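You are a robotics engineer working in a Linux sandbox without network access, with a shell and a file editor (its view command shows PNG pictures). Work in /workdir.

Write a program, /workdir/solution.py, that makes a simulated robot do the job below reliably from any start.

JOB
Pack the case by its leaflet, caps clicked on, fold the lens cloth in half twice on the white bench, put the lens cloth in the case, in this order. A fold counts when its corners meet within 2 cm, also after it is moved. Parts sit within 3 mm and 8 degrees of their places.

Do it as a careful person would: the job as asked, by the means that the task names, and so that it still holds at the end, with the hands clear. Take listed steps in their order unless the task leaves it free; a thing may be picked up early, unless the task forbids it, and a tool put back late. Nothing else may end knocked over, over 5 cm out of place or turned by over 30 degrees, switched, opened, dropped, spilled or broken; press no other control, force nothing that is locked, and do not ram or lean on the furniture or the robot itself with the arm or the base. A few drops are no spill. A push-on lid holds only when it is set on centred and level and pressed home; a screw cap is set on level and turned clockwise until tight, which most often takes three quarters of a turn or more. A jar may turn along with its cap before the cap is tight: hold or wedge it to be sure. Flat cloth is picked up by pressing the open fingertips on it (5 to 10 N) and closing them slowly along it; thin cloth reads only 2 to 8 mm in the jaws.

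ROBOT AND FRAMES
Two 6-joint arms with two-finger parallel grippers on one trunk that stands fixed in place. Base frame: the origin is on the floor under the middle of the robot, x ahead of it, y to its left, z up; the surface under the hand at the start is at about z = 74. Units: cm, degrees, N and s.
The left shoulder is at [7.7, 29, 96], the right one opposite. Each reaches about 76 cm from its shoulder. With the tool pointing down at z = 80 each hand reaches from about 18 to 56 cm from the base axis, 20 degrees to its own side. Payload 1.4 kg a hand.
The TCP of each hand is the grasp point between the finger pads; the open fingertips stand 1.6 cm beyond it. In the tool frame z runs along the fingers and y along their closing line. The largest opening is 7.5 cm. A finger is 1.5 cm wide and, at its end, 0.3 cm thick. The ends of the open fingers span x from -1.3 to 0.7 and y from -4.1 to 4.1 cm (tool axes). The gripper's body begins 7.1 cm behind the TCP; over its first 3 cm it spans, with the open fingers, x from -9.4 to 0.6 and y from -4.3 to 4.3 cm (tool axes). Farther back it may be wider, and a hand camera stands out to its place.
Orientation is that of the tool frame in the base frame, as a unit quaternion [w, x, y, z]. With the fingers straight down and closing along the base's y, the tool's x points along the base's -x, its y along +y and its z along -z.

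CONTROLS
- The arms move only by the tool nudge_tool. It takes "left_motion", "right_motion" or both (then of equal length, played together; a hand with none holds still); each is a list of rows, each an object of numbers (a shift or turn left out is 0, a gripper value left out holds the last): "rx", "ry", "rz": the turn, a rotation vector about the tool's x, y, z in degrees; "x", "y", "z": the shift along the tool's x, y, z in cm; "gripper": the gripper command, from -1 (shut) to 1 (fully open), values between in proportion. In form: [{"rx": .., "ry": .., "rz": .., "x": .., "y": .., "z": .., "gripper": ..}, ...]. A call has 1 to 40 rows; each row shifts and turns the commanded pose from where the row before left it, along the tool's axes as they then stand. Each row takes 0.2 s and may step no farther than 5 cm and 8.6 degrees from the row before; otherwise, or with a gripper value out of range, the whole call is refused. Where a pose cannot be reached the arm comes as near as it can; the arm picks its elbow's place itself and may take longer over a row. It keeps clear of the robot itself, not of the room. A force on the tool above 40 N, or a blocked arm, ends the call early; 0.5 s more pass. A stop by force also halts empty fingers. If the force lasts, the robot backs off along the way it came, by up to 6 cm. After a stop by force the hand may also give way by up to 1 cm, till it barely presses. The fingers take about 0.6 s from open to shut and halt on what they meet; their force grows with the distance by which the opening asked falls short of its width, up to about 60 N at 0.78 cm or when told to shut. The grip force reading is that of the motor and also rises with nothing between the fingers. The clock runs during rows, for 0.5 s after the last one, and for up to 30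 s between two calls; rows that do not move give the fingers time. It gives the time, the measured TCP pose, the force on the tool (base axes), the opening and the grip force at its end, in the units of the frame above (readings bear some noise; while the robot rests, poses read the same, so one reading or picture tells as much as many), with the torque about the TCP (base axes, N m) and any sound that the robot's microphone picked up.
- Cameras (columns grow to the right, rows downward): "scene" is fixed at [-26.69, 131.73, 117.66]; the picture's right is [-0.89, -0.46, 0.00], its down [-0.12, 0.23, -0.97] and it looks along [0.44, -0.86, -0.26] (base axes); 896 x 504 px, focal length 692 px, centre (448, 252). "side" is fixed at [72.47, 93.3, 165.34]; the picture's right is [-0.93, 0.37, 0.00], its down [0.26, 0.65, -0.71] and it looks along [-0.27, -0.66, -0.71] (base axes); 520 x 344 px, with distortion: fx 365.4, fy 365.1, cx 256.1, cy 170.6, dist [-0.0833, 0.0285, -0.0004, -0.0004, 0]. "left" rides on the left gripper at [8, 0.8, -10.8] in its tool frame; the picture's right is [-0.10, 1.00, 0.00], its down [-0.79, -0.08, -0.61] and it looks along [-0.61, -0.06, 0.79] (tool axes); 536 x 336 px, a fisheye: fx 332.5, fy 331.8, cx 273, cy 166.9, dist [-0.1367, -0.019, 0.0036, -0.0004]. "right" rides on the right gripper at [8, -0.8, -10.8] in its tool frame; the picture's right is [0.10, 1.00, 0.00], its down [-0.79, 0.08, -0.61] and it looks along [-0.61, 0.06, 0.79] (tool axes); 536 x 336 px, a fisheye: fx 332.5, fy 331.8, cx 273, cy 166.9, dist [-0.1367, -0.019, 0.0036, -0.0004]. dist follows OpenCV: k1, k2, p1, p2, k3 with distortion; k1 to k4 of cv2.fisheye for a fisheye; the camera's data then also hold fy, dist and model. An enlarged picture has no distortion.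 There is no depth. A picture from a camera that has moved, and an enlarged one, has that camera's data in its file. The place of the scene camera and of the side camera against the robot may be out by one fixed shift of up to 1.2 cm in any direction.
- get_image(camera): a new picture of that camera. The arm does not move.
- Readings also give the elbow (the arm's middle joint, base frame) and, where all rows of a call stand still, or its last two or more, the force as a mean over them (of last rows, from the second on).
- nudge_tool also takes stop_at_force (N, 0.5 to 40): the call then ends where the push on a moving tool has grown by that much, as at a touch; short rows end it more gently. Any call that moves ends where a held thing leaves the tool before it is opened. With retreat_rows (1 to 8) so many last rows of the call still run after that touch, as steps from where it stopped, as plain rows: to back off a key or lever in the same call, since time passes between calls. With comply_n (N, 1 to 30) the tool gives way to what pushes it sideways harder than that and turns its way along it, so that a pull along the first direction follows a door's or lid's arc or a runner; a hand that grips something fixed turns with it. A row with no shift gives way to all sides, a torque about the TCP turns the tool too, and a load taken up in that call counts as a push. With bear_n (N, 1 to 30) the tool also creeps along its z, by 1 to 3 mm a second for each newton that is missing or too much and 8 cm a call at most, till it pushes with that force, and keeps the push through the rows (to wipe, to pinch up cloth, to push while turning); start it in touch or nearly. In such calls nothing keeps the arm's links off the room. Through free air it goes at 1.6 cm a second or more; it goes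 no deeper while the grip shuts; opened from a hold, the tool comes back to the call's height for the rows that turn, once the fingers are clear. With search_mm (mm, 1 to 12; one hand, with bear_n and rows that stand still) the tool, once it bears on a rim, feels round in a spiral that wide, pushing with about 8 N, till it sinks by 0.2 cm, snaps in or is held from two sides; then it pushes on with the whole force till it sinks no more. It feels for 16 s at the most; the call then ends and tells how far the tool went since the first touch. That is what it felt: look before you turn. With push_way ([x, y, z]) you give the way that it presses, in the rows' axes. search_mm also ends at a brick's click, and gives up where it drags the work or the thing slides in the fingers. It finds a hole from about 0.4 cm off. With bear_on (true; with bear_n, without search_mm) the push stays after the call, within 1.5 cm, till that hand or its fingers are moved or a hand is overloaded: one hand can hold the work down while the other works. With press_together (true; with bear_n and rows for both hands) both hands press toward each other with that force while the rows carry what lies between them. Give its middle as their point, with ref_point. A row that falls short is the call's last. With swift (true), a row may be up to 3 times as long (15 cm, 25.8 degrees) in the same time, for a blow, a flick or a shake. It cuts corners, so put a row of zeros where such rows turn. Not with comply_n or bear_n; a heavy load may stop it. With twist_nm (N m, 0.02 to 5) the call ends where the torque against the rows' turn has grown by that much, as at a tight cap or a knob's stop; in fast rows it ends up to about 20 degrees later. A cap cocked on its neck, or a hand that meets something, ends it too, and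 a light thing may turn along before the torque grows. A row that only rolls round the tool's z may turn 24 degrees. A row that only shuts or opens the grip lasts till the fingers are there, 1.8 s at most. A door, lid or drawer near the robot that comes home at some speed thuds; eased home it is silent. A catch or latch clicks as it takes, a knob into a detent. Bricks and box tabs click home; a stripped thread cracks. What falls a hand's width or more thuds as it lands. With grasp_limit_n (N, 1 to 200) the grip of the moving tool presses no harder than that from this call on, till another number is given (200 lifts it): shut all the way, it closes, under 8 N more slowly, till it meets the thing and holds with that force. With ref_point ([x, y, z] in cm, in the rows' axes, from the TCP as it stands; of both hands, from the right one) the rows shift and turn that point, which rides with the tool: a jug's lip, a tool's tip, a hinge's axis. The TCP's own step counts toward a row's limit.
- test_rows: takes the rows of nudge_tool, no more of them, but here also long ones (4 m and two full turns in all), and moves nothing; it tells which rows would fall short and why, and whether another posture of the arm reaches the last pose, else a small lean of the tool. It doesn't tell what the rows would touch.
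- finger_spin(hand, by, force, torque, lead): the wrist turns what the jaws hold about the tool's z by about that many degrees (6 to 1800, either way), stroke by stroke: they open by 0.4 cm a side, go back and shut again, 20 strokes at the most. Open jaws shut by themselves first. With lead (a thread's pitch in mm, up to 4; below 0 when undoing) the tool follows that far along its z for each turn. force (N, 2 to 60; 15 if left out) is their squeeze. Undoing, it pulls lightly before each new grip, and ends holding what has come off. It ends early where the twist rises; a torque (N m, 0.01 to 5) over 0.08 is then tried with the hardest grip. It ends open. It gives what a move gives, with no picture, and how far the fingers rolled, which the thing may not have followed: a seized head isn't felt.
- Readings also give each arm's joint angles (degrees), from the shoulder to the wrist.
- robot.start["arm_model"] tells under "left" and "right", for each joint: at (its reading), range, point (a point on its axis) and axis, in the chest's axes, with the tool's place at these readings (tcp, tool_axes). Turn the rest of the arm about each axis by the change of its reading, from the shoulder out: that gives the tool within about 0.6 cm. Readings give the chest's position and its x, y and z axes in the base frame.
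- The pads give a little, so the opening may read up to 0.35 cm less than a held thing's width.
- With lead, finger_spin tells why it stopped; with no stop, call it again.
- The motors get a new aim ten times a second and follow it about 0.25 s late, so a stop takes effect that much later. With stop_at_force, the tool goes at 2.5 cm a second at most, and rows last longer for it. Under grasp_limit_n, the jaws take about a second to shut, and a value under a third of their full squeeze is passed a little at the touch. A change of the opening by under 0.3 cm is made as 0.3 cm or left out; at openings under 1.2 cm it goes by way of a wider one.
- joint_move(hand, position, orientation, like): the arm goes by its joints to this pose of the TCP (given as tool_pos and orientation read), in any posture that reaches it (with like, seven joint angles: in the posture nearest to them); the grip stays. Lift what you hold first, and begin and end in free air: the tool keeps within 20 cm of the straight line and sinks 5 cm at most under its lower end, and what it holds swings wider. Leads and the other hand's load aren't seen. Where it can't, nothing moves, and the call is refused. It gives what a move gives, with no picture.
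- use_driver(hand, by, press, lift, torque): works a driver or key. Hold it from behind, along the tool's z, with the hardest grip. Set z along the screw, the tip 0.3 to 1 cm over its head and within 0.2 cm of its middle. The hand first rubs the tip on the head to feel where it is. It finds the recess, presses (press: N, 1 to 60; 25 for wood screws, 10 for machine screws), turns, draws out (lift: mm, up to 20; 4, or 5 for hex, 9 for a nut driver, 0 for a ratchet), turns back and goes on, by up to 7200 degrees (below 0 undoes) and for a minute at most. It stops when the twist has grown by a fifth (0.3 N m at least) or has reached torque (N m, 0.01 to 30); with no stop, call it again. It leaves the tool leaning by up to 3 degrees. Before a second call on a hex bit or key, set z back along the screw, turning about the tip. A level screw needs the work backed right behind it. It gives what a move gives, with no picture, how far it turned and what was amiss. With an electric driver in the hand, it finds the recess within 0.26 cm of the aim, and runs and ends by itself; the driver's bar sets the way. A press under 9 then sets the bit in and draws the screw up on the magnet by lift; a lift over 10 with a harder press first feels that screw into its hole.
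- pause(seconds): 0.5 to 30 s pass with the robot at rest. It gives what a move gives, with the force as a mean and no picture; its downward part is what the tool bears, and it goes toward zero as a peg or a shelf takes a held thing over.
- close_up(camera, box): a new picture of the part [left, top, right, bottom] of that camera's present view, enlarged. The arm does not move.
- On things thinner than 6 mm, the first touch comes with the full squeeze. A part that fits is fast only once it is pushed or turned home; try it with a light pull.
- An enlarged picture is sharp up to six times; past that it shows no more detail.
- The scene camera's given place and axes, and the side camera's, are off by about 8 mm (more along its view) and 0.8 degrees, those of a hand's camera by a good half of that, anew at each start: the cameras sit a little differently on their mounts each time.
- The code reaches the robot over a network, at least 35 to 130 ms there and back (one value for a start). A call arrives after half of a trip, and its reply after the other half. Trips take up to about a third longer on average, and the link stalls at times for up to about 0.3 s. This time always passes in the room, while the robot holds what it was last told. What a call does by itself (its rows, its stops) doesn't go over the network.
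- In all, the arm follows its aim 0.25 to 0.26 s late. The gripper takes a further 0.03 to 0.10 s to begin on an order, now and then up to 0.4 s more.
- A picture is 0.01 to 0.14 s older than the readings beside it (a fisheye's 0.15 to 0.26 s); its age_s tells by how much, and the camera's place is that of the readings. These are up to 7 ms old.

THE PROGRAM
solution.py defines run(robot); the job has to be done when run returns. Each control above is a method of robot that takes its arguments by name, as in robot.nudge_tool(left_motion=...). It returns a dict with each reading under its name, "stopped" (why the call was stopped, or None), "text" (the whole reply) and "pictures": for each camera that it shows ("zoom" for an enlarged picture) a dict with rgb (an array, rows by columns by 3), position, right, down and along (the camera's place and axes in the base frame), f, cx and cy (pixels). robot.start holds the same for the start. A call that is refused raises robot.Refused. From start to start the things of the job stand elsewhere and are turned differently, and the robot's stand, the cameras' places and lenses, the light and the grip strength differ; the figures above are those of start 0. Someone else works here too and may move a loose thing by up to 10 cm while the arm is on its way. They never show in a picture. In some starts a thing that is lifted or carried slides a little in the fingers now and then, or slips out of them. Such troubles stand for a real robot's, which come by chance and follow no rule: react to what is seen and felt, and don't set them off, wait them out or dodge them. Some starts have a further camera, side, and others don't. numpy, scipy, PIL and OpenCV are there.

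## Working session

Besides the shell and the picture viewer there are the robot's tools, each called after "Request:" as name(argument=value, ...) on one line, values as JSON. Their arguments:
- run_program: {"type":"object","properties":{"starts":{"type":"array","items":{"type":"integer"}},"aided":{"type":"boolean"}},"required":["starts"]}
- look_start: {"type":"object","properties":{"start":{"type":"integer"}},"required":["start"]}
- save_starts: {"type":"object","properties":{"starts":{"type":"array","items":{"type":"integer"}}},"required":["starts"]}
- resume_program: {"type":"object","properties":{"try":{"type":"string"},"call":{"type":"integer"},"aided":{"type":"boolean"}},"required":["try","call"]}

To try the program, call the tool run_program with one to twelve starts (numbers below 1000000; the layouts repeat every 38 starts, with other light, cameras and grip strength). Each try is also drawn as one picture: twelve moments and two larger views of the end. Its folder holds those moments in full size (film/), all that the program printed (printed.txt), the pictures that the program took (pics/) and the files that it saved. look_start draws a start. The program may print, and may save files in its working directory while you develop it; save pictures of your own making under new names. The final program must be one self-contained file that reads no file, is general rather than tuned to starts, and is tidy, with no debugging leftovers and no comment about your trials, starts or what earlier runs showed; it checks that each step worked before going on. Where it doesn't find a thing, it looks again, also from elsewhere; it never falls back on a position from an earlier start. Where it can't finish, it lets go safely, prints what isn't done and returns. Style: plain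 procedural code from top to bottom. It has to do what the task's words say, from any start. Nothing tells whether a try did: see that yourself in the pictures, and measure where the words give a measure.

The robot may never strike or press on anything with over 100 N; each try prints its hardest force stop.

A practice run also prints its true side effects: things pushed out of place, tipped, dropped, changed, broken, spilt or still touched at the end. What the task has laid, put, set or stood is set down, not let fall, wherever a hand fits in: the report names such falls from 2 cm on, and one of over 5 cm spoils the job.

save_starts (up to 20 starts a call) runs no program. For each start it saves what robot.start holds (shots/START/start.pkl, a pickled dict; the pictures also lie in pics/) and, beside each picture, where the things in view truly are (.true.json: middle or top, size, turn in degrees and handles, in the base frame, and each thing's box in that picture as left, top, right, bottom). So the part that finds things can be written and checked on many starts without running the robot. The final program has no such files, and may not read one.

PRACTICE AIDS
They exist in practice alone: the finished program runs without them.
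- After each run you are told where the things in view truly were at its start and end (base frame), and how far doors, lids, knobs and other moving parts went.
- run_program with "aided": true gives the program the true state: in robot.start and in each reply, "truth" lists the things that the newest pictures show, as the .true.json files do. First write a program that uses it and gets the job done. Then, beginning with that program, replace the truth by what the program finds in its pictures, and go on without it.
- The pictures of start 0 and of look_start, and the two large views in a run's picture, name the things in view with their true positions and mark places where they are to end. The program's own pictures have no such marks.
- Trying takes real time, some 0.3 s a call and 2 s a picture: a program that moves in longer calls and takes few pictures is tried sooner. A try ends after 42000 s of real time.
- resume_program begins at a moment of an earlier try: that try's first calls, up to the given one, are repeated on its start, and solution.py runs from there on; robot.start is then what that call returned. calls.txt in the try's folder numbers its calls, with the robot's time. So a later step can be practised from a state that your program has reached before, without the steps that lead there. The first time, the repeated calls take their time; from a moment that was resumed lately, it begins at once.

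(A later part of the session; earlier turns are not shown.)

```bash
cd /workdir/dev; cat p1.py p2.py
```

```text
"""Packs the lens care kit by its leaflet, folds the lens cloth twice and lays it in the case.

Lengths are in cm and angles in degrees. Poses are 4 x 4 matrices in the base frame.
"""
import functools

import cv2
import numpy as np
from scipy.spatial import ConvexHull
from scipy.spatial.transform import Rotation

BENCH = 74.0
SIDE, OTHER = {'left': 1.0, 'right': -1.0}, {'left': 'right', 'right': 'left'}
LIMITS = np.array([[-148, 173], [-88, 118], [2, 175], [-88, 88], [2, 178], [-118, 118]], float)
UPPER_ARM, FOREARM, ELBOW_BEND = 26.4, np.hypot(24.5, 6.0), np.arctan2(24.5, 6.0)
FULL_OPEN = 7.5

# Colours are relative to the white of the bench.
COLOUR = {
    'blue': (.23, .39, .63), 'foam': (.3, .3, .33), 'black': (.27, .27, .28), 'glass': (.53, .53, .56),
    'silver': (1.08, 1.08, 1.09), 'pink': (1.11, .96, .95), 'tan': (.7, .53, .36), 'bristle': (.33, .3, .28),
    'red': (.8, .25, .23), 'mint': (.7, .88, .75), 'white': (1.15, 1.15, 1.14), 'teal': (.34, .72, .82),
    'green': (.32, .66, .41), 'yellow': (1.02, .84, .2), 'cloth': (1.05, .92, .48)}

# Outline of each round part from its foot up: (height, radius, colour of the band that ends here).
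PROFILE = {
    'loupe': [(0, 2.1, ''), (1.42, 2.1, 'black'), (1.42, 1.78, 'black'), (3.59, 1.78, 'black'), (3.59, 1.28, 'black'),
              (3.2, 1.28, 'black'), (3.2, 0, 'glass')],
    'tin': [(0, 2.21, ''), (.09, 2.3, 'silver'), (2.37, 2.3, 'silver'), (2.37, 2.04, 'silver'), (3.03, 2.04, 'silver'),
            (3.2, 1.81, 'silver'), (3.2, 0, 'pink')],
    'blower': [(0, 1.8, ''), (.1, 1.89, 'red'), (1.6, 1.89, 'red'), (2.6, 2.24, 'red'), (4.3, 2.24, 'red'),
               (6.2, .8, 'red'), (6.2, .57, 'red'), (9.2, .24, 'black'), (9.2, 0, 'black')],
    'brush': [(0, 1, ''), (.08, 1.07, 'tan'), (4.22, 1.07, 'tan'), (4.22, .94, 'tan'), (5.26, .94, 'silver'),
              (6.88, 1.16, 'bristle'), (7.58, .63, 'bristle'), (7.58, 0, 'bristle')],
    'cleaner': [(0, 1.64, ''), (.06, 1.7, 'teal'), (1.82, 1.7, 'teal'), (4.82, 1.7, 'white'), (5.84, 1.7, 'teal'),
                (6.04, 1.49, 'teal'), (6.04, 1.09, 'teal'), (7.04, 1.09, 'white'), (7.04, .6, 'white'),
                (8.15, .6, 'white'), (8.15, 0, 'white')],
    'swab tube': [(0, 1.28, ''), (5.92, 1.28, 'mint'), (5.92, 1.05, 'mint'), (6.67, 1.05, 'mint'), (6.86, .78, 'mint'),
                  (6.86, 0, 'white')],
    'tin cap': [(0, 2.31, ''), (.09, 2.4, 'yellow'), (1.05, 2.4, 'yellow'), (1.14, 2.31, 'yellow'), (1.14, 0, 'yellow')],
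    'swab cap': [(0, 1.33, ''), (.06, 1.39, 'green'), (1.24, 1.39, 'green'), (1.34, 1.29, 'green'), (1.34, 0, 'green')],
    'cleaner cap': [(0, 1.35, ''), (.1, 1.45, 'white'), (2.46, 1.45, 'white'), (2.54, 1.37, 'white'), (2.54, 0, 'white')]}
SHAPE = {name: np.array([p[:2] for p in outline], float) for name, outline in PROFILE.items()}

# The case, in its own frame: the origin is under its middle and the pockets lie toward +y.
CASE_HALF, CASE_RIM, DIVIDER, FOAM_TOP, CASE_FLOOR = np.array([9.7, 16.1]), 2.22, 2.42, 1.76, .42
FOAM_MIDDLE, FOAM_HALF = np.array([0, 9.49]), np.array([9.34, 6.24])
BAY_MIDDLE, BAY_HALF = np.array([0, -6.4]), np.array([9.3, 9.3])
POCKET = {'loupe': (-6.2, 6.4, 2.15), 'tin': (-6.2, 12.6, 2.35), 'blower': (0, 6.4, 1.95),
          'brush': (0, 12.6, 1.15), 'cleaner': (6.2, 6.4, 1.76), 'swab tube': (6.2, 12.6, 1.35)}

W = {}      # the robot, its latest readings and all that is known about the scene


class Trouble(Exception):
    """A step could not be done."""


# ---------------------------------------------------------------- geometry and arm model

def rot(v):
    return cv2.Rodrigues(np.radians(np.asarray(v, float)))[0]


def pose(R, p):
    T = np.eye(4)
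    T[:3, :3], T[:3, 3] = R, p
    return T


def shift(x=0.0, y=0.0, z=0.0):
    return pose(np.eye(3), [x, y, z])


def twist(v):
    """The pose of a six-vector: shift, then rotation vector."""
    return pose(rot(v[3:]), v[:3])


def inv(T):
    return pose(T[:3, :3].T, -T[:3, :3].T @ T[:3, 3])


def between(A, B):
    """The six-vector that leads from pose A to pose B, in A's axes."""
    D = inv(A) @ B
    return np.r_[D[:3, 3], Rotation.from_matrix(D[:3, :3]).as_rotvec(degrees=True)]


def apply(T, points):
    return np.asarray(points, float) @ T[:3, :3].T + T[:3, 3]


def norm(v):
    return np.linalg.norm(v, axis=-1)


def unit(v):
    return v / (norm(v)[..., None] + 1e-12)


def direction(angle):
    return np.stack([np.cos(np.radians(angle)), np.sin(np.radians(angle))], -1)


def bearing(v):
    return np.degrees(np.arctan2(v[1], v[0]))


def tool(p, yaw=0.0, pitch=0.0):
    """Fingers down at p, leaning forward by pitch and turned about the vertical by yaw."""
    return pose(rot([0, 0, yaw]) @ rot([0, 180 - pitch, 0]), p)


def chain(hand, q):
    """The tool's pose, and a point and the direction of each joint axis, at joint angles q."""
    s = SIDE[hand]
    points = np.array([[6, 30 * s, 92], [8, 30 * s, 96], [8, 30 * s, 122.4], [32.5, 30 * s, 128.4],
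                       [39.9, 30 * s, 128.4], [43.4, 30 * s, 128.4]])
    axes = np.array([[0, 0, -s], [0, 1, 0], [0, 1, 0], [0, 1, 0], [0, 0, s], [-s, 0, 0]])
    T, moved_points, moved_axes = np.eye(4), [], []
    for p, a, angle in zip(points, axes, q - np.array([0, 0, 90, 0, 90, 0])):
        moved_points.append(apply(T, p))
        moved_axes.append(T[:3, :3] @ a)
        R = rot(a * angle)
        T = T @ pose(R, p - R @ p)
    return T @ tool([56.53, 30 * s, 124.0], 0, 90), np.array(moved_points), np.array(moved_axes)


def forward(hand, q):
    return chain(hand, q)[0]


def joints_for(hand, T):
    """Joint angles for one pose or an array of poses; the elbow is past straight where the arm is too short."""
    s = SIDE[hand]
    x, z, p = T[..., :3, 0], T[..., :3, 2], T[..., :3, 3]
    wrist = p - 16.63 * z - 4.4 * x - [6, 30 * s, 96]
    azimuth = np.arctan2(wrist[..., 1], wrist[..., 0])
    c, n = np.cos(azimuth), np.sin(azimuth)
    z_out, z_side = z[..., 0] * c + z[..., 1] * n, z[..., 1] * c - z[..., 0] * n
    x_out, x_side = x[..., 0] * c + x[..., 1] * n, x[..., 1] * c - x[..., 0] * n
    dip = np.arctan2(-z[..., 2], z_out)
    dip = np.where(dip < -np.pi / 2, dip + 2 * np.pi, dip)
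    swing = np.arcsin(np.clip(z_side, -1, 1))
    r = np.hypot(wrist[..., 0], wrist[..., 1]) - 2 - 7.4 * np.cos(dip)
    h = wrist[..., 2] + 7.4 * np.sin(dip)
    k = (r * r + h * h - UPPER_ARM ** 2 - FOREARM ** 2) / (2 * UPPER_ARM * FOREARM)
    bend = np.arccos(np.clip(k, -1, 1))
    shoulder = np.arctan2(r, h) - np.arctan2(FOREARM * np.sin(bend), UPPER_ARM + FOREARM * np.cos(bend))
    elbow = bend - ELBOW_BEND
    roll = np.arctan2(np.cos(swing) * x_side - np.sin(swing) * (x_out * np.cos(dip) - x[..., 2] * np.sin(dip)),
                      -x_out * np.sin(dip) - x[..., 2] * np.cos(dip))
    return np.degrees(np.stack([-s * azimuth, shoulder, elbow + np.pi / 2 - 3 * np.maximum(k - 1, 0),
                                dip - shoulder - elbow, np.pi / 2 + s * swing, -s * roll], -1))


def joint_room(hand, T):
    """How many degrees the nearest joint stays from its limit or the elbow from straight."""
    q = np.array([joints_for(hand, T), joints_for(hand, shift(*-W['drift'][hand]) @ T) - W['offset'][hand]])
    return np.minimum(np.minimum(q - LIMITS[:, 0], LIMITS[:, 1] - q).min(-1), (q[..., 2] - 17) / 2).min(0)


def jacobian(hand, q, T):
    """Shift and turn of the frame T, in its own axes, for one degree of each joint."""
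    _, points, axes = chain(hand, q)
    return np.vstack([(np.radians(np.cross(axes, T[:3, 3] - points)) @ T[:3, :3]).T, (axes @ T[:3, :3]).T])


def read_pose(hand):
    return forward(hand, read_joints(hand))


def read_joints(hand):
    """The joints' readings, refined by the finer reading of the tool's place."""
    q = np.delete(W['reply'][hand + '_joint angles'], 2)
    here = forward(hand, q)[:3, 3]
    J = jacobian(hand, q, shift(*here))[:3]
    return q + J.T @ np.linalg.solve(J @ J.T + .03 * np.eye(3), W['reply'][hand + '_tool_pos'] - here)


def steering(hand, q):
    """Degrees of each joint for one cm of the tool along each base axis."""
    return np.linalg.inv(jacobian(hand, q, shift(*forward(hand, q)[:3, 3])))[:, :3]


def joint_error(hand, steer):
    """By how much the joints differ from their readings: fixed offsets, and a bounded drift of the tool."""
    drift = steer @ W['drift'][hand]
    return W['offset'][hand] + drift / max(1, abs(drift).max() / 10)


def tool_now(hand):
    """Where the tool really is, by the calibration."""
    q = read_joints(hand)
    return forward(hand, q + joint_error(hand, steering(hand, q)))


def height_of(name):
    return SHAPE[name][:, 0].max()


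def opening(hand):
    return W['reply'][hand + '_width']


# ---------------------------------------------------------------- pictures

def make_view(hand, picture):
    """A hand camera's picture in bench-white units, with its optics and the arms' state."""
    rgb, fisheye = picture['rgb'].astype(np.float32), picture.get('model') == 'fisheye'
    top = rgb.max(2)
    pale = (rgb.min(2) > .6 * top) & (top > 40)
    if fisheye and pale.any():
        W['whites'][hand].append(np.median(rgb[pale & (top >= np.percentile(top[pale], 60))], 0))
    white = np.median(W['whites'][hand] or [np.full(3, 160)], 0)
    axes = Rotation.from_matrix(np.array([picture['right'], picture['down'], picture['along']]).T).as_matrix()
    view = {'hand': hand, 'image': rgb / np.float32(white), 'white': white, 'q': read_joints(hand),
            'steer': steering(hand, read_joints(hand)), 'opening': opening(hand),
            'other hand': (tool_now(OTHER[hand]), opening(OTHER[hand])),
            'given': inv(read_pose(hand)) @ pose(axes, picture['position']),
            'f': np.array([picture['f'], picture.get('fy', picture['f'])]),
            'centre': np.array([picture['cx'], picture['cy']]), 'dist': picture['dist'] if fisheye else None}
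    place_view(view)
    return view


def place_view(view):
    """Sets the view's tool and camera pose by the present calibration."""
    view['tool'] = forward(view['hand'], view['q'] + joint_error(view['hand'], view['steer']))
    view['camera'] = view['tool'] @ W['mount'][view['hand']] @ view['given']


def lens(view, angle):
    if view['dist'] is None:
        return np.tan(np.minimum(angle, 1.45))
    k, t = view['dist'], np.minimum(angle, 1.2)
    t2 = t * t
    return t * (1 + t2 * (k[0] + t2 * (k[1] + t2 * (k[2] + t2 * k[3]))))


def project(view, points):
    v = apply(inv(view['camera']), points)
    r = np.hypot(v[..., 0], v[..., 1]) + 1e-9
    return view['centre'] + view['f'] * v[..., :2] * (lens(view, np.arctan2(r, v[..., 2])) / r)[..., None]


def rays(view, pixels):
    n = (pixels - view['centre']) / view['f']
    table = np.linspace(0, 1.2, 600)
    angle = np.interp(norm(n), lens(view, table), table)[..., None]
    return np.concatenate([unit(n) * np.sin(angle), np.cos(angle)], -1) @ view['camera'][:3, :3].T


def in_picture(view, pixels):
    h, w = view['image'].shape[:2]
    ok = (pixels[..., 0] > 3) & (pixels[..., 0] < w - 4) & (pixels[..., 1] > 3) & (pixels[..., 1] < h - 4)
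    return ok if view['dist'] is None else ok & (norm((pixels - view['centre']) / view['f']) < .83)


def sample(image, pixels):
    """The image's values at an array of pixels of any shape."""
    flat = pixels.reshape(-1, 2).astype(np.float32)
    grid = np.pad(flat, ((0, 1024 - len(flat) % 1024), (0, 0))).reshape(-1, 1024, 2)
    values = cv2.remap(image, grid[..., 0], grid[..., 1], cv2.INTER_LINEAR, borderMode=cv2.BORDER_REPLICATE)
    return values.reshape((-1,) + image.shape[2:])[:len(flat)].reshape(pixels.shape[:-1] + image.shape[2:])


def likeness(seen, colour, spread=.09):
    """How well seen colours match a colour, from 0 to 1, allowing for shade."""
    colour = np.asarray(colour, np.float32)
    shade = np.clip((seen * colour).sum(-1) / (colour * colour).sum(-1), .5, 1.25)[..., None]
    return np.exp(-.5 * ((seen / shade - colour) ** 2).sum(-1) / spread ** 2 / 2)


# ---------------------------------------------------------------- what the cameras should see

def hit_convex(origin, directions, planes):
    """Distance along each ray to a convex body given by its planes (normal, offset)."""
    slope = directions @ planes[:, :3].T
    t = -(planes[:, :3] @ origin + planes[:, 3]) / np.where(abs(slope) < 1e-9, 1e-9, slope)
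    enter, leave = np.where(slope < 0, t, 0).max(-1), np.where(slope >= 0, t, np.inf).min(-1)
    return np.where(enter < leave, enter, np.inf)


def box_planes(low, high):
    return np.c_[np.vstack([np.eye(3), -np.eye(3)]), np.r_[-np.array(high), low]]


def hit_case(origin, directions):
    """Distance to the case and the colour there, for rays in the case's frame."""
    t = hit_convex(origin, directions, box_planes([*-CASE_HALF, 0], [*CASE_HALF, CASE_RIM]))
    rim, divider, top, floor = (origin[:2] + directions[:, :2] * (z - origin[2]) / (directions[:, 2:] - 1e-9)
                                for z in (CASE_RIM, DIVIDER, FOAM_TOP, CASE_FLOOR))
    foam = ((abs(rim) < FOAM_MIDDLE + FOAM_HALF).all(1) & (divider[:, 1] > FOAM_MIDDLE[1] - FOAM_HALF[1])
            & (abs(top - FOAM_MIDDLE) < FOAM_HALF).all(1))
    colour = np.where(foam[:, None], COLOUR['foam'], COLOUR['blue'])
    level = np.where(foam, FOAM_TOP, np.nan)
    for x, y, r in POCKET.values():
        inside = foam & (norm(top - [x, y]) < r)
        colour[inside & (norm(floor - [x, y]) < r)] = COLOUR['blue']
        level[inside] = CASE_FLOOR
    return np.where(np.isnan(level), t, (level - origin[2]) / (directions[:, 2] - 1e-9)), colour


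def bands(name):
    """Each band of a round part as the line a * radius + b * height = c, with (a, b) pointing out."""
    step = unit(np.diff(SHAPE[name], axis=0))
    a, b = step[:, 0], -step[:, 1]
    return a, b, a * SHAPE[name][:-1, 1] + b * SHAPE[name][:-1, 0]


def band_colours(name):
    return np.array([COLOUR[p[2]] for p in PROFILE[name][1:]]) * (.6 + .4 * np.maximum(bands(name)[1], 0))[:, None]


def hit_part(name, origin, directions):
    """Distance to a round part and the colour there, for rays in the part's frame."""
    (a, b, c), shape = bands(name), SHAPE[name]
    A, B, C = (directions[:, :2] ** 2).sum(1)[:, None], directions[:, :2] @ origin[:2, None], origin[:2] @ origin[:2]
    u, v = c - b * origin[2], -b * directions[:, 2:]
    square = a * a * (B * B - A * C) - 2 * B * u * v + A * u * u + C * v * v
    t = (u * v - a * a * B - a * np.sqrt(abs(square))) / (a * a * A - v * v + 1e-15)
    at = np.stack([origin[2] + t * directions[:, 2:], np.sqrt(abs(A * t * t + 2 * B * t + C))], -1) - shape[:-1]
    step = np.diff(shape, axis=0)
    along = (at * step).sum(-1) / (step * step).sum(-1)
    on = (square >= 0) & (t > 0) & (along >= 0) & (along <= 1) & (abs(at[..., 1] * a + at[..., 0] * b) < 1e-3)
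    t = np.where(on, t, np.inf)
    return t.min(1), band_colours(name)[t.argmin(1)]


@functools.lru_cache()
def hand_hulls(width):
    """The planes of the two fingers, the palm and the wrist, all taken a little larger than they are."""
    fingers = [ConvexHull([[x, s * (width / 2 + y), z] for z, xs, ys in ((1.8, (.9, -1), (-.1, .5)), (-7.3, (1, -9.6), (-.1, 2.9)))
                           for x in xs for y in ys]).equations for s in (1, -1)]
    return fingers + [box_planes([-9.5, -7, -12], [1, 7, -6]), box_planes([-9, -4.5, -26], [10, 4.5, -10])]


def hidden_by_hands(view, directions, distance=np.inf, both=True):
    """Which rays meet the camera's own hand, or the other one, before the distance."""
    bodies = [(view['tool'], hand_hulls(view['opening'])[:3]), (view['other hand'][0], hand_hulls(view['other hand'][1]))]
    return np.min([hit_convex(apply(inv(T), view['camera'][:3, 3]), directions @ T[:3, :3], planes)
                   for T, hulls in bodies[:1 + both] for planes in hulls], 0) < distance


def expect(view, pixels, scene):
    """For each pixel the index of the thing seen (-1 bench, -2 unknown) and its colour."""
    directions, origin = rays(view, pixels), view['camera'][:3, 3]
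    nearest, index, colour = np.full(len(pixels), np.inf), np.full(len(pixels), -1), np.ones((len(pixels), 3))
    for i, (name, T) in enumerate(scene.items()):
        o, d = apply(inv(T), origin), directions @ T[:3, :3]
        near = np.flatnonzero(norm(np.cross(d, o - [0, 0, 3])) < (20 if name == 'case' else 6.5))
        if len(near):
            t, c = hit_case(o, d[near]) if name == 'case' else hit_part(name, o, d[near])
            closer = t < nearest[near]
            nearest[near[closer]], index[near[closer]], colour[near[closer]] = t[closer], i, c[closer]
    index[hidden_by_hands(view, directions, nearest) | ~in_picture(view, pixels)] = -2
    return index, colour


def line_points(a, b, spacing):
    """Points along a line, each with its direction."""
    a, b = np.array(a, float), np.array(b, float)
    n = max(1, round(norm(b - a) / spacing))
    return np.c_[a + np.outer((np.arange(n) + .5) / n, b - a), np.tile(unit(b - a), (n, 1))]


def ring_points(x, y, z, r, spacing):
    t = np.linspace(0, 2 * np.pi, max(8, round(2 * np.pi * r / spacing)), endpoint=False)
    return np.c_[x + r * np.cos(t), y + r * np.sin(t), z + 0 * t, -np.sin(t), np.cos(t), 0 * t]


def model_edges(name, eye):
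    """Points and directions of all edges that a thing may show to an eye, in the thing's frame."""
    edges = []
    if name == 'case':
        square = np.array([[1, -1], [1, 1], [-1, 1], [-1, -1]])
        outer, inner = CASE_HALF * square, FOAM_MIDDLE + FOAM_HALF * square
        for corners, heights in ((outer, [CASE_RIM] * 4), (outer, [0] * 4), (inner, [FOAM_TOP] * 4),
                                 (inner, [DIVIDER] + [CASE_RIM] * 3)):
            edges += [line_points([*corners[i - 1], z], [*corners[i], z], .5) for i, z in enumerate(heights)]
        edges += [ring_points(x, y, z, r, .3) for x, y, r in POCKET.values() for z in (FOAM_TOP, CASE_FLOOR)]
        return np.vstack(edges)
    shape = SHAPE[name]
    edges += [ring_points(0, 0, z, r, .15) for z, r in shape if r > 0]
    for low, high, a, b, c in zip(shape[:-1], shape[1:], *bands(name)):
        if a * norm(eye[:2]) > abs(c - b * eye[2]):
            for s in (1, -1):
                t = np.arctan2(eye[1], eye[0]) + s * np.arccos((c - b * eye[2]) / (a * norm(eye[:2])))
                edges.append(line_points(*([r * np.cos(t), r * np.sin(t), z] for z, r in (low, high)), .15))
    return np.vstack(edges)


# ---------------------------------------------------------------- fitting things to pictures

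def measure_edges(view, name, scene, reach, frame):
    """Seeks the thing's visible edges within reach (cm) of where they should be.

    Gives each edge point's miss (cm), how that changes as the thing moves with the frame, and whether an edge was seen.
    """
    T, eye = scene[name], view['camera'][:3, 3]
    edges = model_edges(name, apply(inv(T), eye))
    pixels = project(view, apply(T, edges[:, :3]))
    across = unit(project(view, apply(T, edges[:, :3] + .01 * edges[:, 3:])) - pixels)[:, ::-1] * [1, -1]
    scale = view['f'][0] / norm(apply(T, edges[:, :3]) - eye)
    probes = pixels + np.array([-2.5, -.15, .15, 2.5])[:, None, None] * across
    index, colour = expect(view, probes.reshape(-1, 2), scene)
    index, colour = index.reshape(4, -1), colour.reshape(4, -1, 3)
    keep = ((index > -2).all(0) & (index[1:3] == list(scene).index(name)).any(0) & (norm(colour[1] - colour[2]) > .1)
            & (norm(colour[0] - colour[1]) < .15) & (norm(colour[2] - colour[3]) < .15))
    if not keep.any():
        return np.zeros(0), np.zeros((0, 6)), np.zeros(0, bool)
    points, pixels, across, scale = apply(inv(frame) @ T, edges[keep, :3]), pixels[keep], across[keep], scale[keep]
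    before, after = colour[1, keep, None], colour[2, keep, None]
    span = np.clip(reach * np.median(scale), 2.5, 60)
    s = np.arange(-span - 2.5, span + 2.6, .5)
    line, along = pixels[:, None] + s[:, None] * across[:, None], across[:, None, ::-1] * [1, -1]
    strip = cv2.GaussianBlur(sum(sample(view['image'], line + k * along) for k in (-1.2, 0, 1.2)) / 3, (5, 1), 1)
    contrast, slope = after - before, strip[:, 7:-3] - strip[:, 3:-7]
    # Where the two sides differ only by shade or gloss, either may be the brighter one.
    sure = (norm(unit(after) - unit(before)) > .1) | (abs(np.log(norm(after) / norm(before))) > 1)
    rise = np.where(sure, (slope * unit(contrast - .75 * contrast.mean(-1, keepdims=True))).sum(-1), norm(slope))
    merit, s = rise, s[5:-5]
    if span > 5:
        wrong = ((strip[:, :-10] - before) ** 2).sum(-1) + ((strip[:, 10:] - after) ** 2).sum(-1)
        cap = np.where(sure, .4 * norm(contrast), .1)
        merit = (np.minimum(rise, cap) + .05 * rise) * np.exp(-wrong * sure / .4 - .5 * (s / span) ** 2)
    rows, best = np.arange(len(points)), np.clip(merit.argmax(1), 1, len(s) - 2)
    left, peak, right = rise[rows, best - 1], rise[rows, best], rise[rows, best + 1]
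    miss = s[best] + .5 * np.clip(.5 * (left - right) / np.minimum(left - 2 * peak + right, -1e-6), -1, 1)
    change = np.stack([((project(view, apply(frame @ twist(d), points)) - pixels) * across).sum(1) / .01
                       for d in .01 * np.eye(6)], 1)
    scale = np.maximum(scale, 10)
    return miss / scale, change / scale[:, None], peak > .025 + .05 * (norm(contrast) * sure)[:, 0]


def fit(views, name, guess, spread, reaches, riders=()):
    """Moves a thing from the guess, within the spread of its six coordinates, till its edges match the views.

    The riders move along with it.
    Gives the pose, the share of the edge points in sight that match, their number, and the weight matrix of the pose.
    """
    seats = {name: np.eye(4), **{rider: inv(W['scene'][name]) @ W['scene'][rider] for rider in riders}}
    T, prior = guess, np.diag(np.array(spread, float) ** -2)
    for reach in reaches:
        scene = {**W['scene'], **{thing: T @ seat for thing, seat in seats.items()}}
        miss, change, seen = map(np.concatenate, zip(*(measure_edges(view, thing, scene, reach, T)
                                                       for view in views for thing in seats)))
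        noise, drift, step = .02 + .12 * reach, between(guess, T), np.zeros(6)
        for power in (1, 1, 1, 2, 2, 2):
            weight = seen / (1 + ((miss - change @ step) / (2 * noise)) ** 2) ** power / noise ** 2 / 8
            information = change.T @ (change * weight[:, None])
            step = np.linalg.solve(information + prior, change.T @ (weight * miss) - prior @ drift)
        T = T @ twist(step)
    matched = (seen & (abs(miss - change @ step) < .1)).sum()
    return T, matched / max(len(miss), 1), len(miss), information
```

```bash
cd /workdir/dev; cat p3.py
```

```text
# ---------------------------------------------------------------- moving the arms

SLACK = np.array([.15, .9, .3, .45, .45, .4])       # degrees by which each joint trails its command
STIFFNESS = np.array([1.4, 1.4, 1.4, .175, .175, .175])     # N m per degree


def call(tool_name, **arguments):
    W['reply'] = getattr(W['robot'], tool_name)(**arguments)
    W['heard'] += ' '.join(line for line in W['reply']['text'].split('\n') if line.startswith('heard'))
    return W['reply']


def path_to(A, B, step=3.0, turn=6.0, least=1):
    """Poses along the straight way from A to B, without A."""
    v = between(A, B)
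    n = max(least, int(np.ceil(max(norm(v[:3]) / step, norm(v[3:]) / turn))))
    return [A @ twist(v * k / n) for k in range(1, n + 1)]


def paths_to(starts, ends, step=3.0, turn=6.0):
    """Straight ways for each hand in ends, all with the same number of poses."""
    n = max(len(path_to(starts[hand], T, step, turn)) for hand, T in ends.items())
    return {hand: path_to(starts[hand], T, step, turn, n) for hand, T in ends.items()}


def send(angles, widths=None, **how):
    """Commands each hand through its list of joint angles; tells whether all rows ran."""
    poses, grips = {hand: [W['command'][hand]] for hand in angles}, []
    for i, row in enumerate(zip(*angles.values())):
        ways = paths_to({hand: way[-1] for hand, way in poses.items()},
                        {hand: forward(hand, q) for hand, q in zip(angles, row)}, 4.9, 8.4)
        for hand, way in ways.items():
            poses[hand] += way
        grips += [{} if widths is None else {'gripper': float(min(2 * widths[i] / FULL_OPEN - 1, 1))}] * len(way)
    for i in range(0, len(grips), 40):
        rows = {hand + '_motion': [dict(zip(('x', 'y', 'z', 'rx', 'ry', 'rz'), map(float, between(A, B))), **grip)
                                   for A, B, grip in zip(way[i:], way[i + 1:], grips[i:i + 40])]
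                for hand, way in poses.items()}
        reply = call('nudge_tool', **rows, **how, grasp_limit_n=max(W['squeeze'][hand] for hand in angles))
        for hand, way in poses.items():
            W['command'][hand] = way[:i + 41][-1]
            if reply['stopped'] or how or 'out of reach' in reply['text']:
                anchor(hand, read_pose(hand))
        if reply['stopped']:
            return False
    return True


def learn_sag(hand, before):
    """Updates the middle of each joint's dead band from a move in free air that began at these angles."""
    q, sag = read_joints(hand), W['sag'][hand]
    lag = joints_for(hand, W['command'][hand]) - q
    found = np.where(abs(q - before) > .12, lag - SLACK * np.sign(q - before), np.clip(sag, lag - SLACK, lag + SLACK))
    W['sag'][hand] = np.clip(sag + .3 * (found - sag), -1.5, 1.5)


def motor_angles(hand, T):
    """What the joints read when the tool really is at the pose, or as near to it as they go."""
    low, high = LIMITS[:, 0] + [1, 1, 16, 1, 1, 1], LIMITS[:, 1] - 1
    q = real = np.clip(joints_for(hand, T), low, high)
    for _ in range(4):
        q = np.clip(real - joint_error(hand, steering(hand, q)), low, high)
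    return q


def anchor(hand, command):
    """Commands a pose by the joints, after which the commanded pose is known exactly."""
    call('joint_move', hand=hand, position=command[:3, 3].tolist(),
         orientation=np.roll(Rotation.from_matrix(command[:3, :3]).as_quat(), 1).tolist())
    W['command'][hand] = command


def follow(ways, width=None, **how):
    """Runs each hand along its list of poses, each joint's command leading by its dead band."""
    angles = {}
    for hand, poses in ways.items():
        q = np.array([read_joints(hand)] + [motor_angles(hand, T) for T in poses])
        angles[hand] = q[1:] + W['sag'][hand] + SLACK * np.tanh(np.diff(q, axis=0) / .05)
    return send(angles, None if width is None else np.broadcast_to(width, len(poses)), **how)


def glide(hand, T, step=3.0, width=None):
    return follow({hand: path_to(tool_now(hand), T, step, 2.5 * step)}, width)


def set_fingers(hand, widths):
    """Runs the fingers through the widths while the arm's command stays."""
    return send({hand: [joints_for(hand, W['command'][hand])] * len(widths)}, widths)


def miss_of(hand, goal, grip):
    """Shift and turn (base axes) still needed to bring the frame grip, which rides on the tool, to the goal."""
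    now = tool_now(hand) @ grip
    v = between(now, goal)
    return np.r_[now[:3, :3] @ v[:3], now[:3, :3] @ v[3:]]


def settle(hand, goal, grip=np.eye(4), within=(.1, .1, .2, 1.5, 1.5, 3), tries=8):
    """Brings the frame grip to the goal although the joints stick and slip, by moving few of them at a time."""
    extra = np.zeros(6)
    for _ in range(tries):
        miss = miss_of(hand, goal, grip) / within
        if max(norm(miss[:2]), *abs(miss[2:])) < 1:
            return True
        q = read_joints(hand)
        now = tool_now(hand)
        J = jacobian(hand, joints_for(hand, now), shift(*(now @ grip)[:3, 3])) / np.array(within)[:, None]
        options = []
        for subset in range(1, 64):
            moving = np.array([subset >> i & 1 for i in range(6)], bool)
            K = J * moving
            step = np.linalg.solve(K.T @ K + .05 * np.eye(6), K.T @ miss)
            step = np.sign(step) * np.maximum(abs(step), np.minimum(SLACK, .3))
            options.append((((miss - K @ step) ** 2).sum() + ((K * np.minimum(SLACK, .3) / 2) ** 2).sum(), step))
        step = min(options, key=lambda option: option[0])[1]
        if not send({hand: [q + step + W['sag'][hand] + np.sign(step) * (SLACK + extra)]}):
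            return False
        learn_sag(hand, q)
        stuck = (step != 0) & ((read_joints(hand) - q) * np.sign(step) < .12)
        extra = np.where(stuck, np.minimum(extra + .1, .6), 0)
    return False


# ---------------------------------------------------------------- keeping clear

def hand_points(width):
    """Points on the outside of the fingers, the palm, the wrist and the camera, in the tool frame."""
    points = []
    for z in (1.6, 1, .3, -.5, -1.5, -2.8, -4.2, -5.6, -7.1):
        front, thick = -.9 + .98 * (z - 1.6), .35 + .22 * (1.6 - z)
        points += [(x, s * (width / 2 + y), z) for x in np.linspace(front, .7, 2 + int((.7 - front) / 1.3))
                   for y in (0, thick) for s in (1, -1)]
    points += [(x, y, z) for x in np.linspace(-9.4, .7, 6) for y in np.linspace(-4.5, 4.5, 7) for z in (-7.1, -10.1)]
    points += [(-4.4 + r * np.cos(t), r * np.sin(t), z) for r, z in ((3.2, -13), (4.5, -16), (4.5, -20), (4.5, -24))
               for t in np.arange(12) * np.pi / 6]
    points += [(x, y, z) for x in (2.5, 4.5, 6.5, 8.3, 10.2) for y in (-2.3, -.8, .8, 2.3) for z in (-10.2, -13)]
    return np.array(points)


def part_points(name):
    return np.vstack([ring_points(0, 0, z, r, 1)[:, :3] for z, r in SHAPE[name] if r > 0])


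def obstacles(points, skip=()):
    """For each of the blocks and discs that the scene is made of: how far beside it the points lie, and its top."""
    def beside(xy, middle, half):
        return np.maximum(abs(xy[..., 0] - middle[0]) - half[0], abs(xy[..., 1] - middle[1]) - half[1])

    yield beside(points, (0, 0), (17, 45)), 85.5                        # the robot's own beam and shoulders
    yield np.hypot(points[..., 0] - 6.5, abs(points[..., 1]) - 30) - 5.5, 140.0
    for name, T in W['scene'].items():
        if name == 'case':
            local = apply(inv(T), points)
            edge = beside(local, (0, 0), CASE_HALF)
            yield edge, BENCH + FOAM_TOP
            yield abs(edge + .18) - .18, BENCH + CASE_RIM
            yield beside(local, (0, 3.08), (CASE_HALF[0], .18)), BENCH + DIVIDER
            for front, top in ((13, 4), (14.5, 8), (16, 13), (18, 28)):     # the leaflet leans back behind the case
                yield beside(local, (front + 20, 3), (20, 28)), BENCH + top
        elif name not in skip:
            outline = np.vstack([SHAPE[name], (SHAPE[name][1:] + SHAPE[name][:-1]) / 2])
            if T[2, 2] > .95:
                distance = norm(points[..., :2] - T[:2, 3])
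                for z, r in outline:
                    if ((outline >= (z, r)).all(1)).sum() == 1:
                        yield distance - r, T[2, 3] + z
            else:
                for z, r in outline:
                    middle = apply(T, [0, 0, z])
                    yield norm(points[..., :2] - middle[:2]) - r, middle[2] + r * norm(T[:2, 2])


def floor_under(points, margin, skip=()):
    """The height of the highest thing within the margin of each point, seen from above."""
    height = np.full(points.shape[:-1], BENCH)
    for distance, top in obstacles(points, skip):
        height[(distance < margin) & (height < top)] = top
    return height


def floor_map(margin, skip=()):
    return floor_under(grid_points(*[np.arange(-100, 100, .4)] * 2), margin, skip).reshape(500, 500)


def on_map(heights, points):
    return heights[tuple(np.clip(points[..., i] * 2.5 + 250.5, 0, 499).astype(int) for i in (0, 1))]


def crowding(clouds, skip=()):
    """For each cloud of points a cost that grows as it nears things; about 1 where it all but touches one."""
    cost = np.exp((BENCH - clouds[..., 2].min(-1)) / .3)
    for distance, top in obstacles(clouds, skip):
        cost += np.exp(np.minimum(-np.maximum(distance, clouds[..., 2] - top).min(-1) / .3, 9))
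    return cost


def placed_points(poses, points):
    return np.einsum('nij,kj->nki', poses[:, :3, :3], points) + poses[:, None, :3, 3]


def heading(T):
    """Yaw and pitch of a tool pose."""
    yaw = np.degrees(np.arctan2(-T[0, 1], T[1, 1]))
    along = rot([0, 0, -yaw]) @ T[:3, 2]
    return np.array([yaw, np.degrees(np.arctan2(along[0], -along[2]))])


def route(hand, A, B, width, load=()):
    """Poses from A to B along the lowest and shortest curve that clears everything, or None.

    load is a held thing's name and points on it, in the tool frame.
    """
    points = np.vstack([hand_points(width), *load[1:]])
    qa, qb = joints_for(hand, A), joints_for(hand, B)
    t = np.linspace(0, 1, 20 + int(max(norm(B[:2, 3] - A[:2, 3]), norm(qb - qa) / 4)))[:, None]
    poses = np.array([forward(hand, q) for q in qa + t * (qb - qa)])
    cloud = placed_points(poses, points) - poses[:, None, :3, 3]
    pulls = np.array([(0, 0)] + [(r * np.cos(a), r * np.sin(a)) for r in (10, 24) for a in np.arange(8) * np.pi / 4])
    ways = (A[:2, 3] + t * t * (3 - 2 * t) * (B[:2, 3] - A[:2, 3]) + 3 * t * (1 - t) ** 2 * pulls[:, None, None]
            + 3 * t * t * (1 - t) * pulls[:, None]).reshape(-1, len(t), 2)
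    run = np.cumsum(norm(np.diff(ways, axis=1, prepend=ways[:, :1])), 1)
    swept = ways[:, :, None] + cloud[..., :2]
    poses, options = np.tile(poses, (len(ways), 1, 1, 1)), []
    for margin, penalty in ((2.2, 0), (1.5, 2), (.9, 6), (.4, 12)):
        need = (on_map(floor_map(margin, load[:1]), swept) + margin - cloud[..., 2]).max(-1)
        need = np.maximum(need, min(A[2, 3], B[2, 3]))
        need[:, [0, -1]] = np.maximum(need[:, [0, -1]], [A[2, 3], B[2, 3]])
        heights = (need[:, None] - np.maximum(abs(run[..., None] - run[:, None]) - 1.2, 0)).max(-1)
        poses[..., :3, 3] = np.dstack([ways, heights])
        room = joint_room(hand, poses).min(1)
        cost = (penalty + .12 * run[:, -1] + heights.max(1) / 2 + heights.mean(1) / 2 + np.maximum(4 - room, 0) / 2
                + np.where(room > min(0, *joint_room(hand, np.array([A, B]))) - 4, 0, np.inf))
        options.append((cost.min(), poses[cost.argmin()].copy()))
        if cost.min() < heights.min() + 12:
            break
    cost, poses = min(options, key=lambda option: option[0])
    if np.isinf(cost):
        return None
    poses = np.array([A] + path_to(A, poses[0], .5) + list(poses) + path_to(poses[-1], B, .5))
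    rows = np.cumsum(np.maximum(norm(np.diff(poses[:, :3, 3], axis=0)) / (2 if load else 3),
                                abs(np.diff(joints_for(hand, poses), axis=0)).max(1) / 7))
    return list(poses[1:][np.diff(np.floor(rows), prepend=0) > 0]) + [B]


def travel(hand, T, width=None, load=()):
    poses = route(hand, tool_now(hand), T, max(opening(hand), width or 0), load)
    if poses is None:
        raise Trouble('there is no free way for the %s hand' % hand)
    if not follow({hand: poses}, width):
        raise Trouble('the %s hand met something on its way' % hand)


def park(hand):
    """Takes the hand out of the way, to where its camera overlooks the case."""
    place = np.array([26, 44 * SIDE[hand], 103])
    target = apply(W['scene'].get('case', shift(55, -20)), [-3, 6, 0])
    travel(hand, tool(place, bearing(target - place), 25), FULL_OPEN)
```

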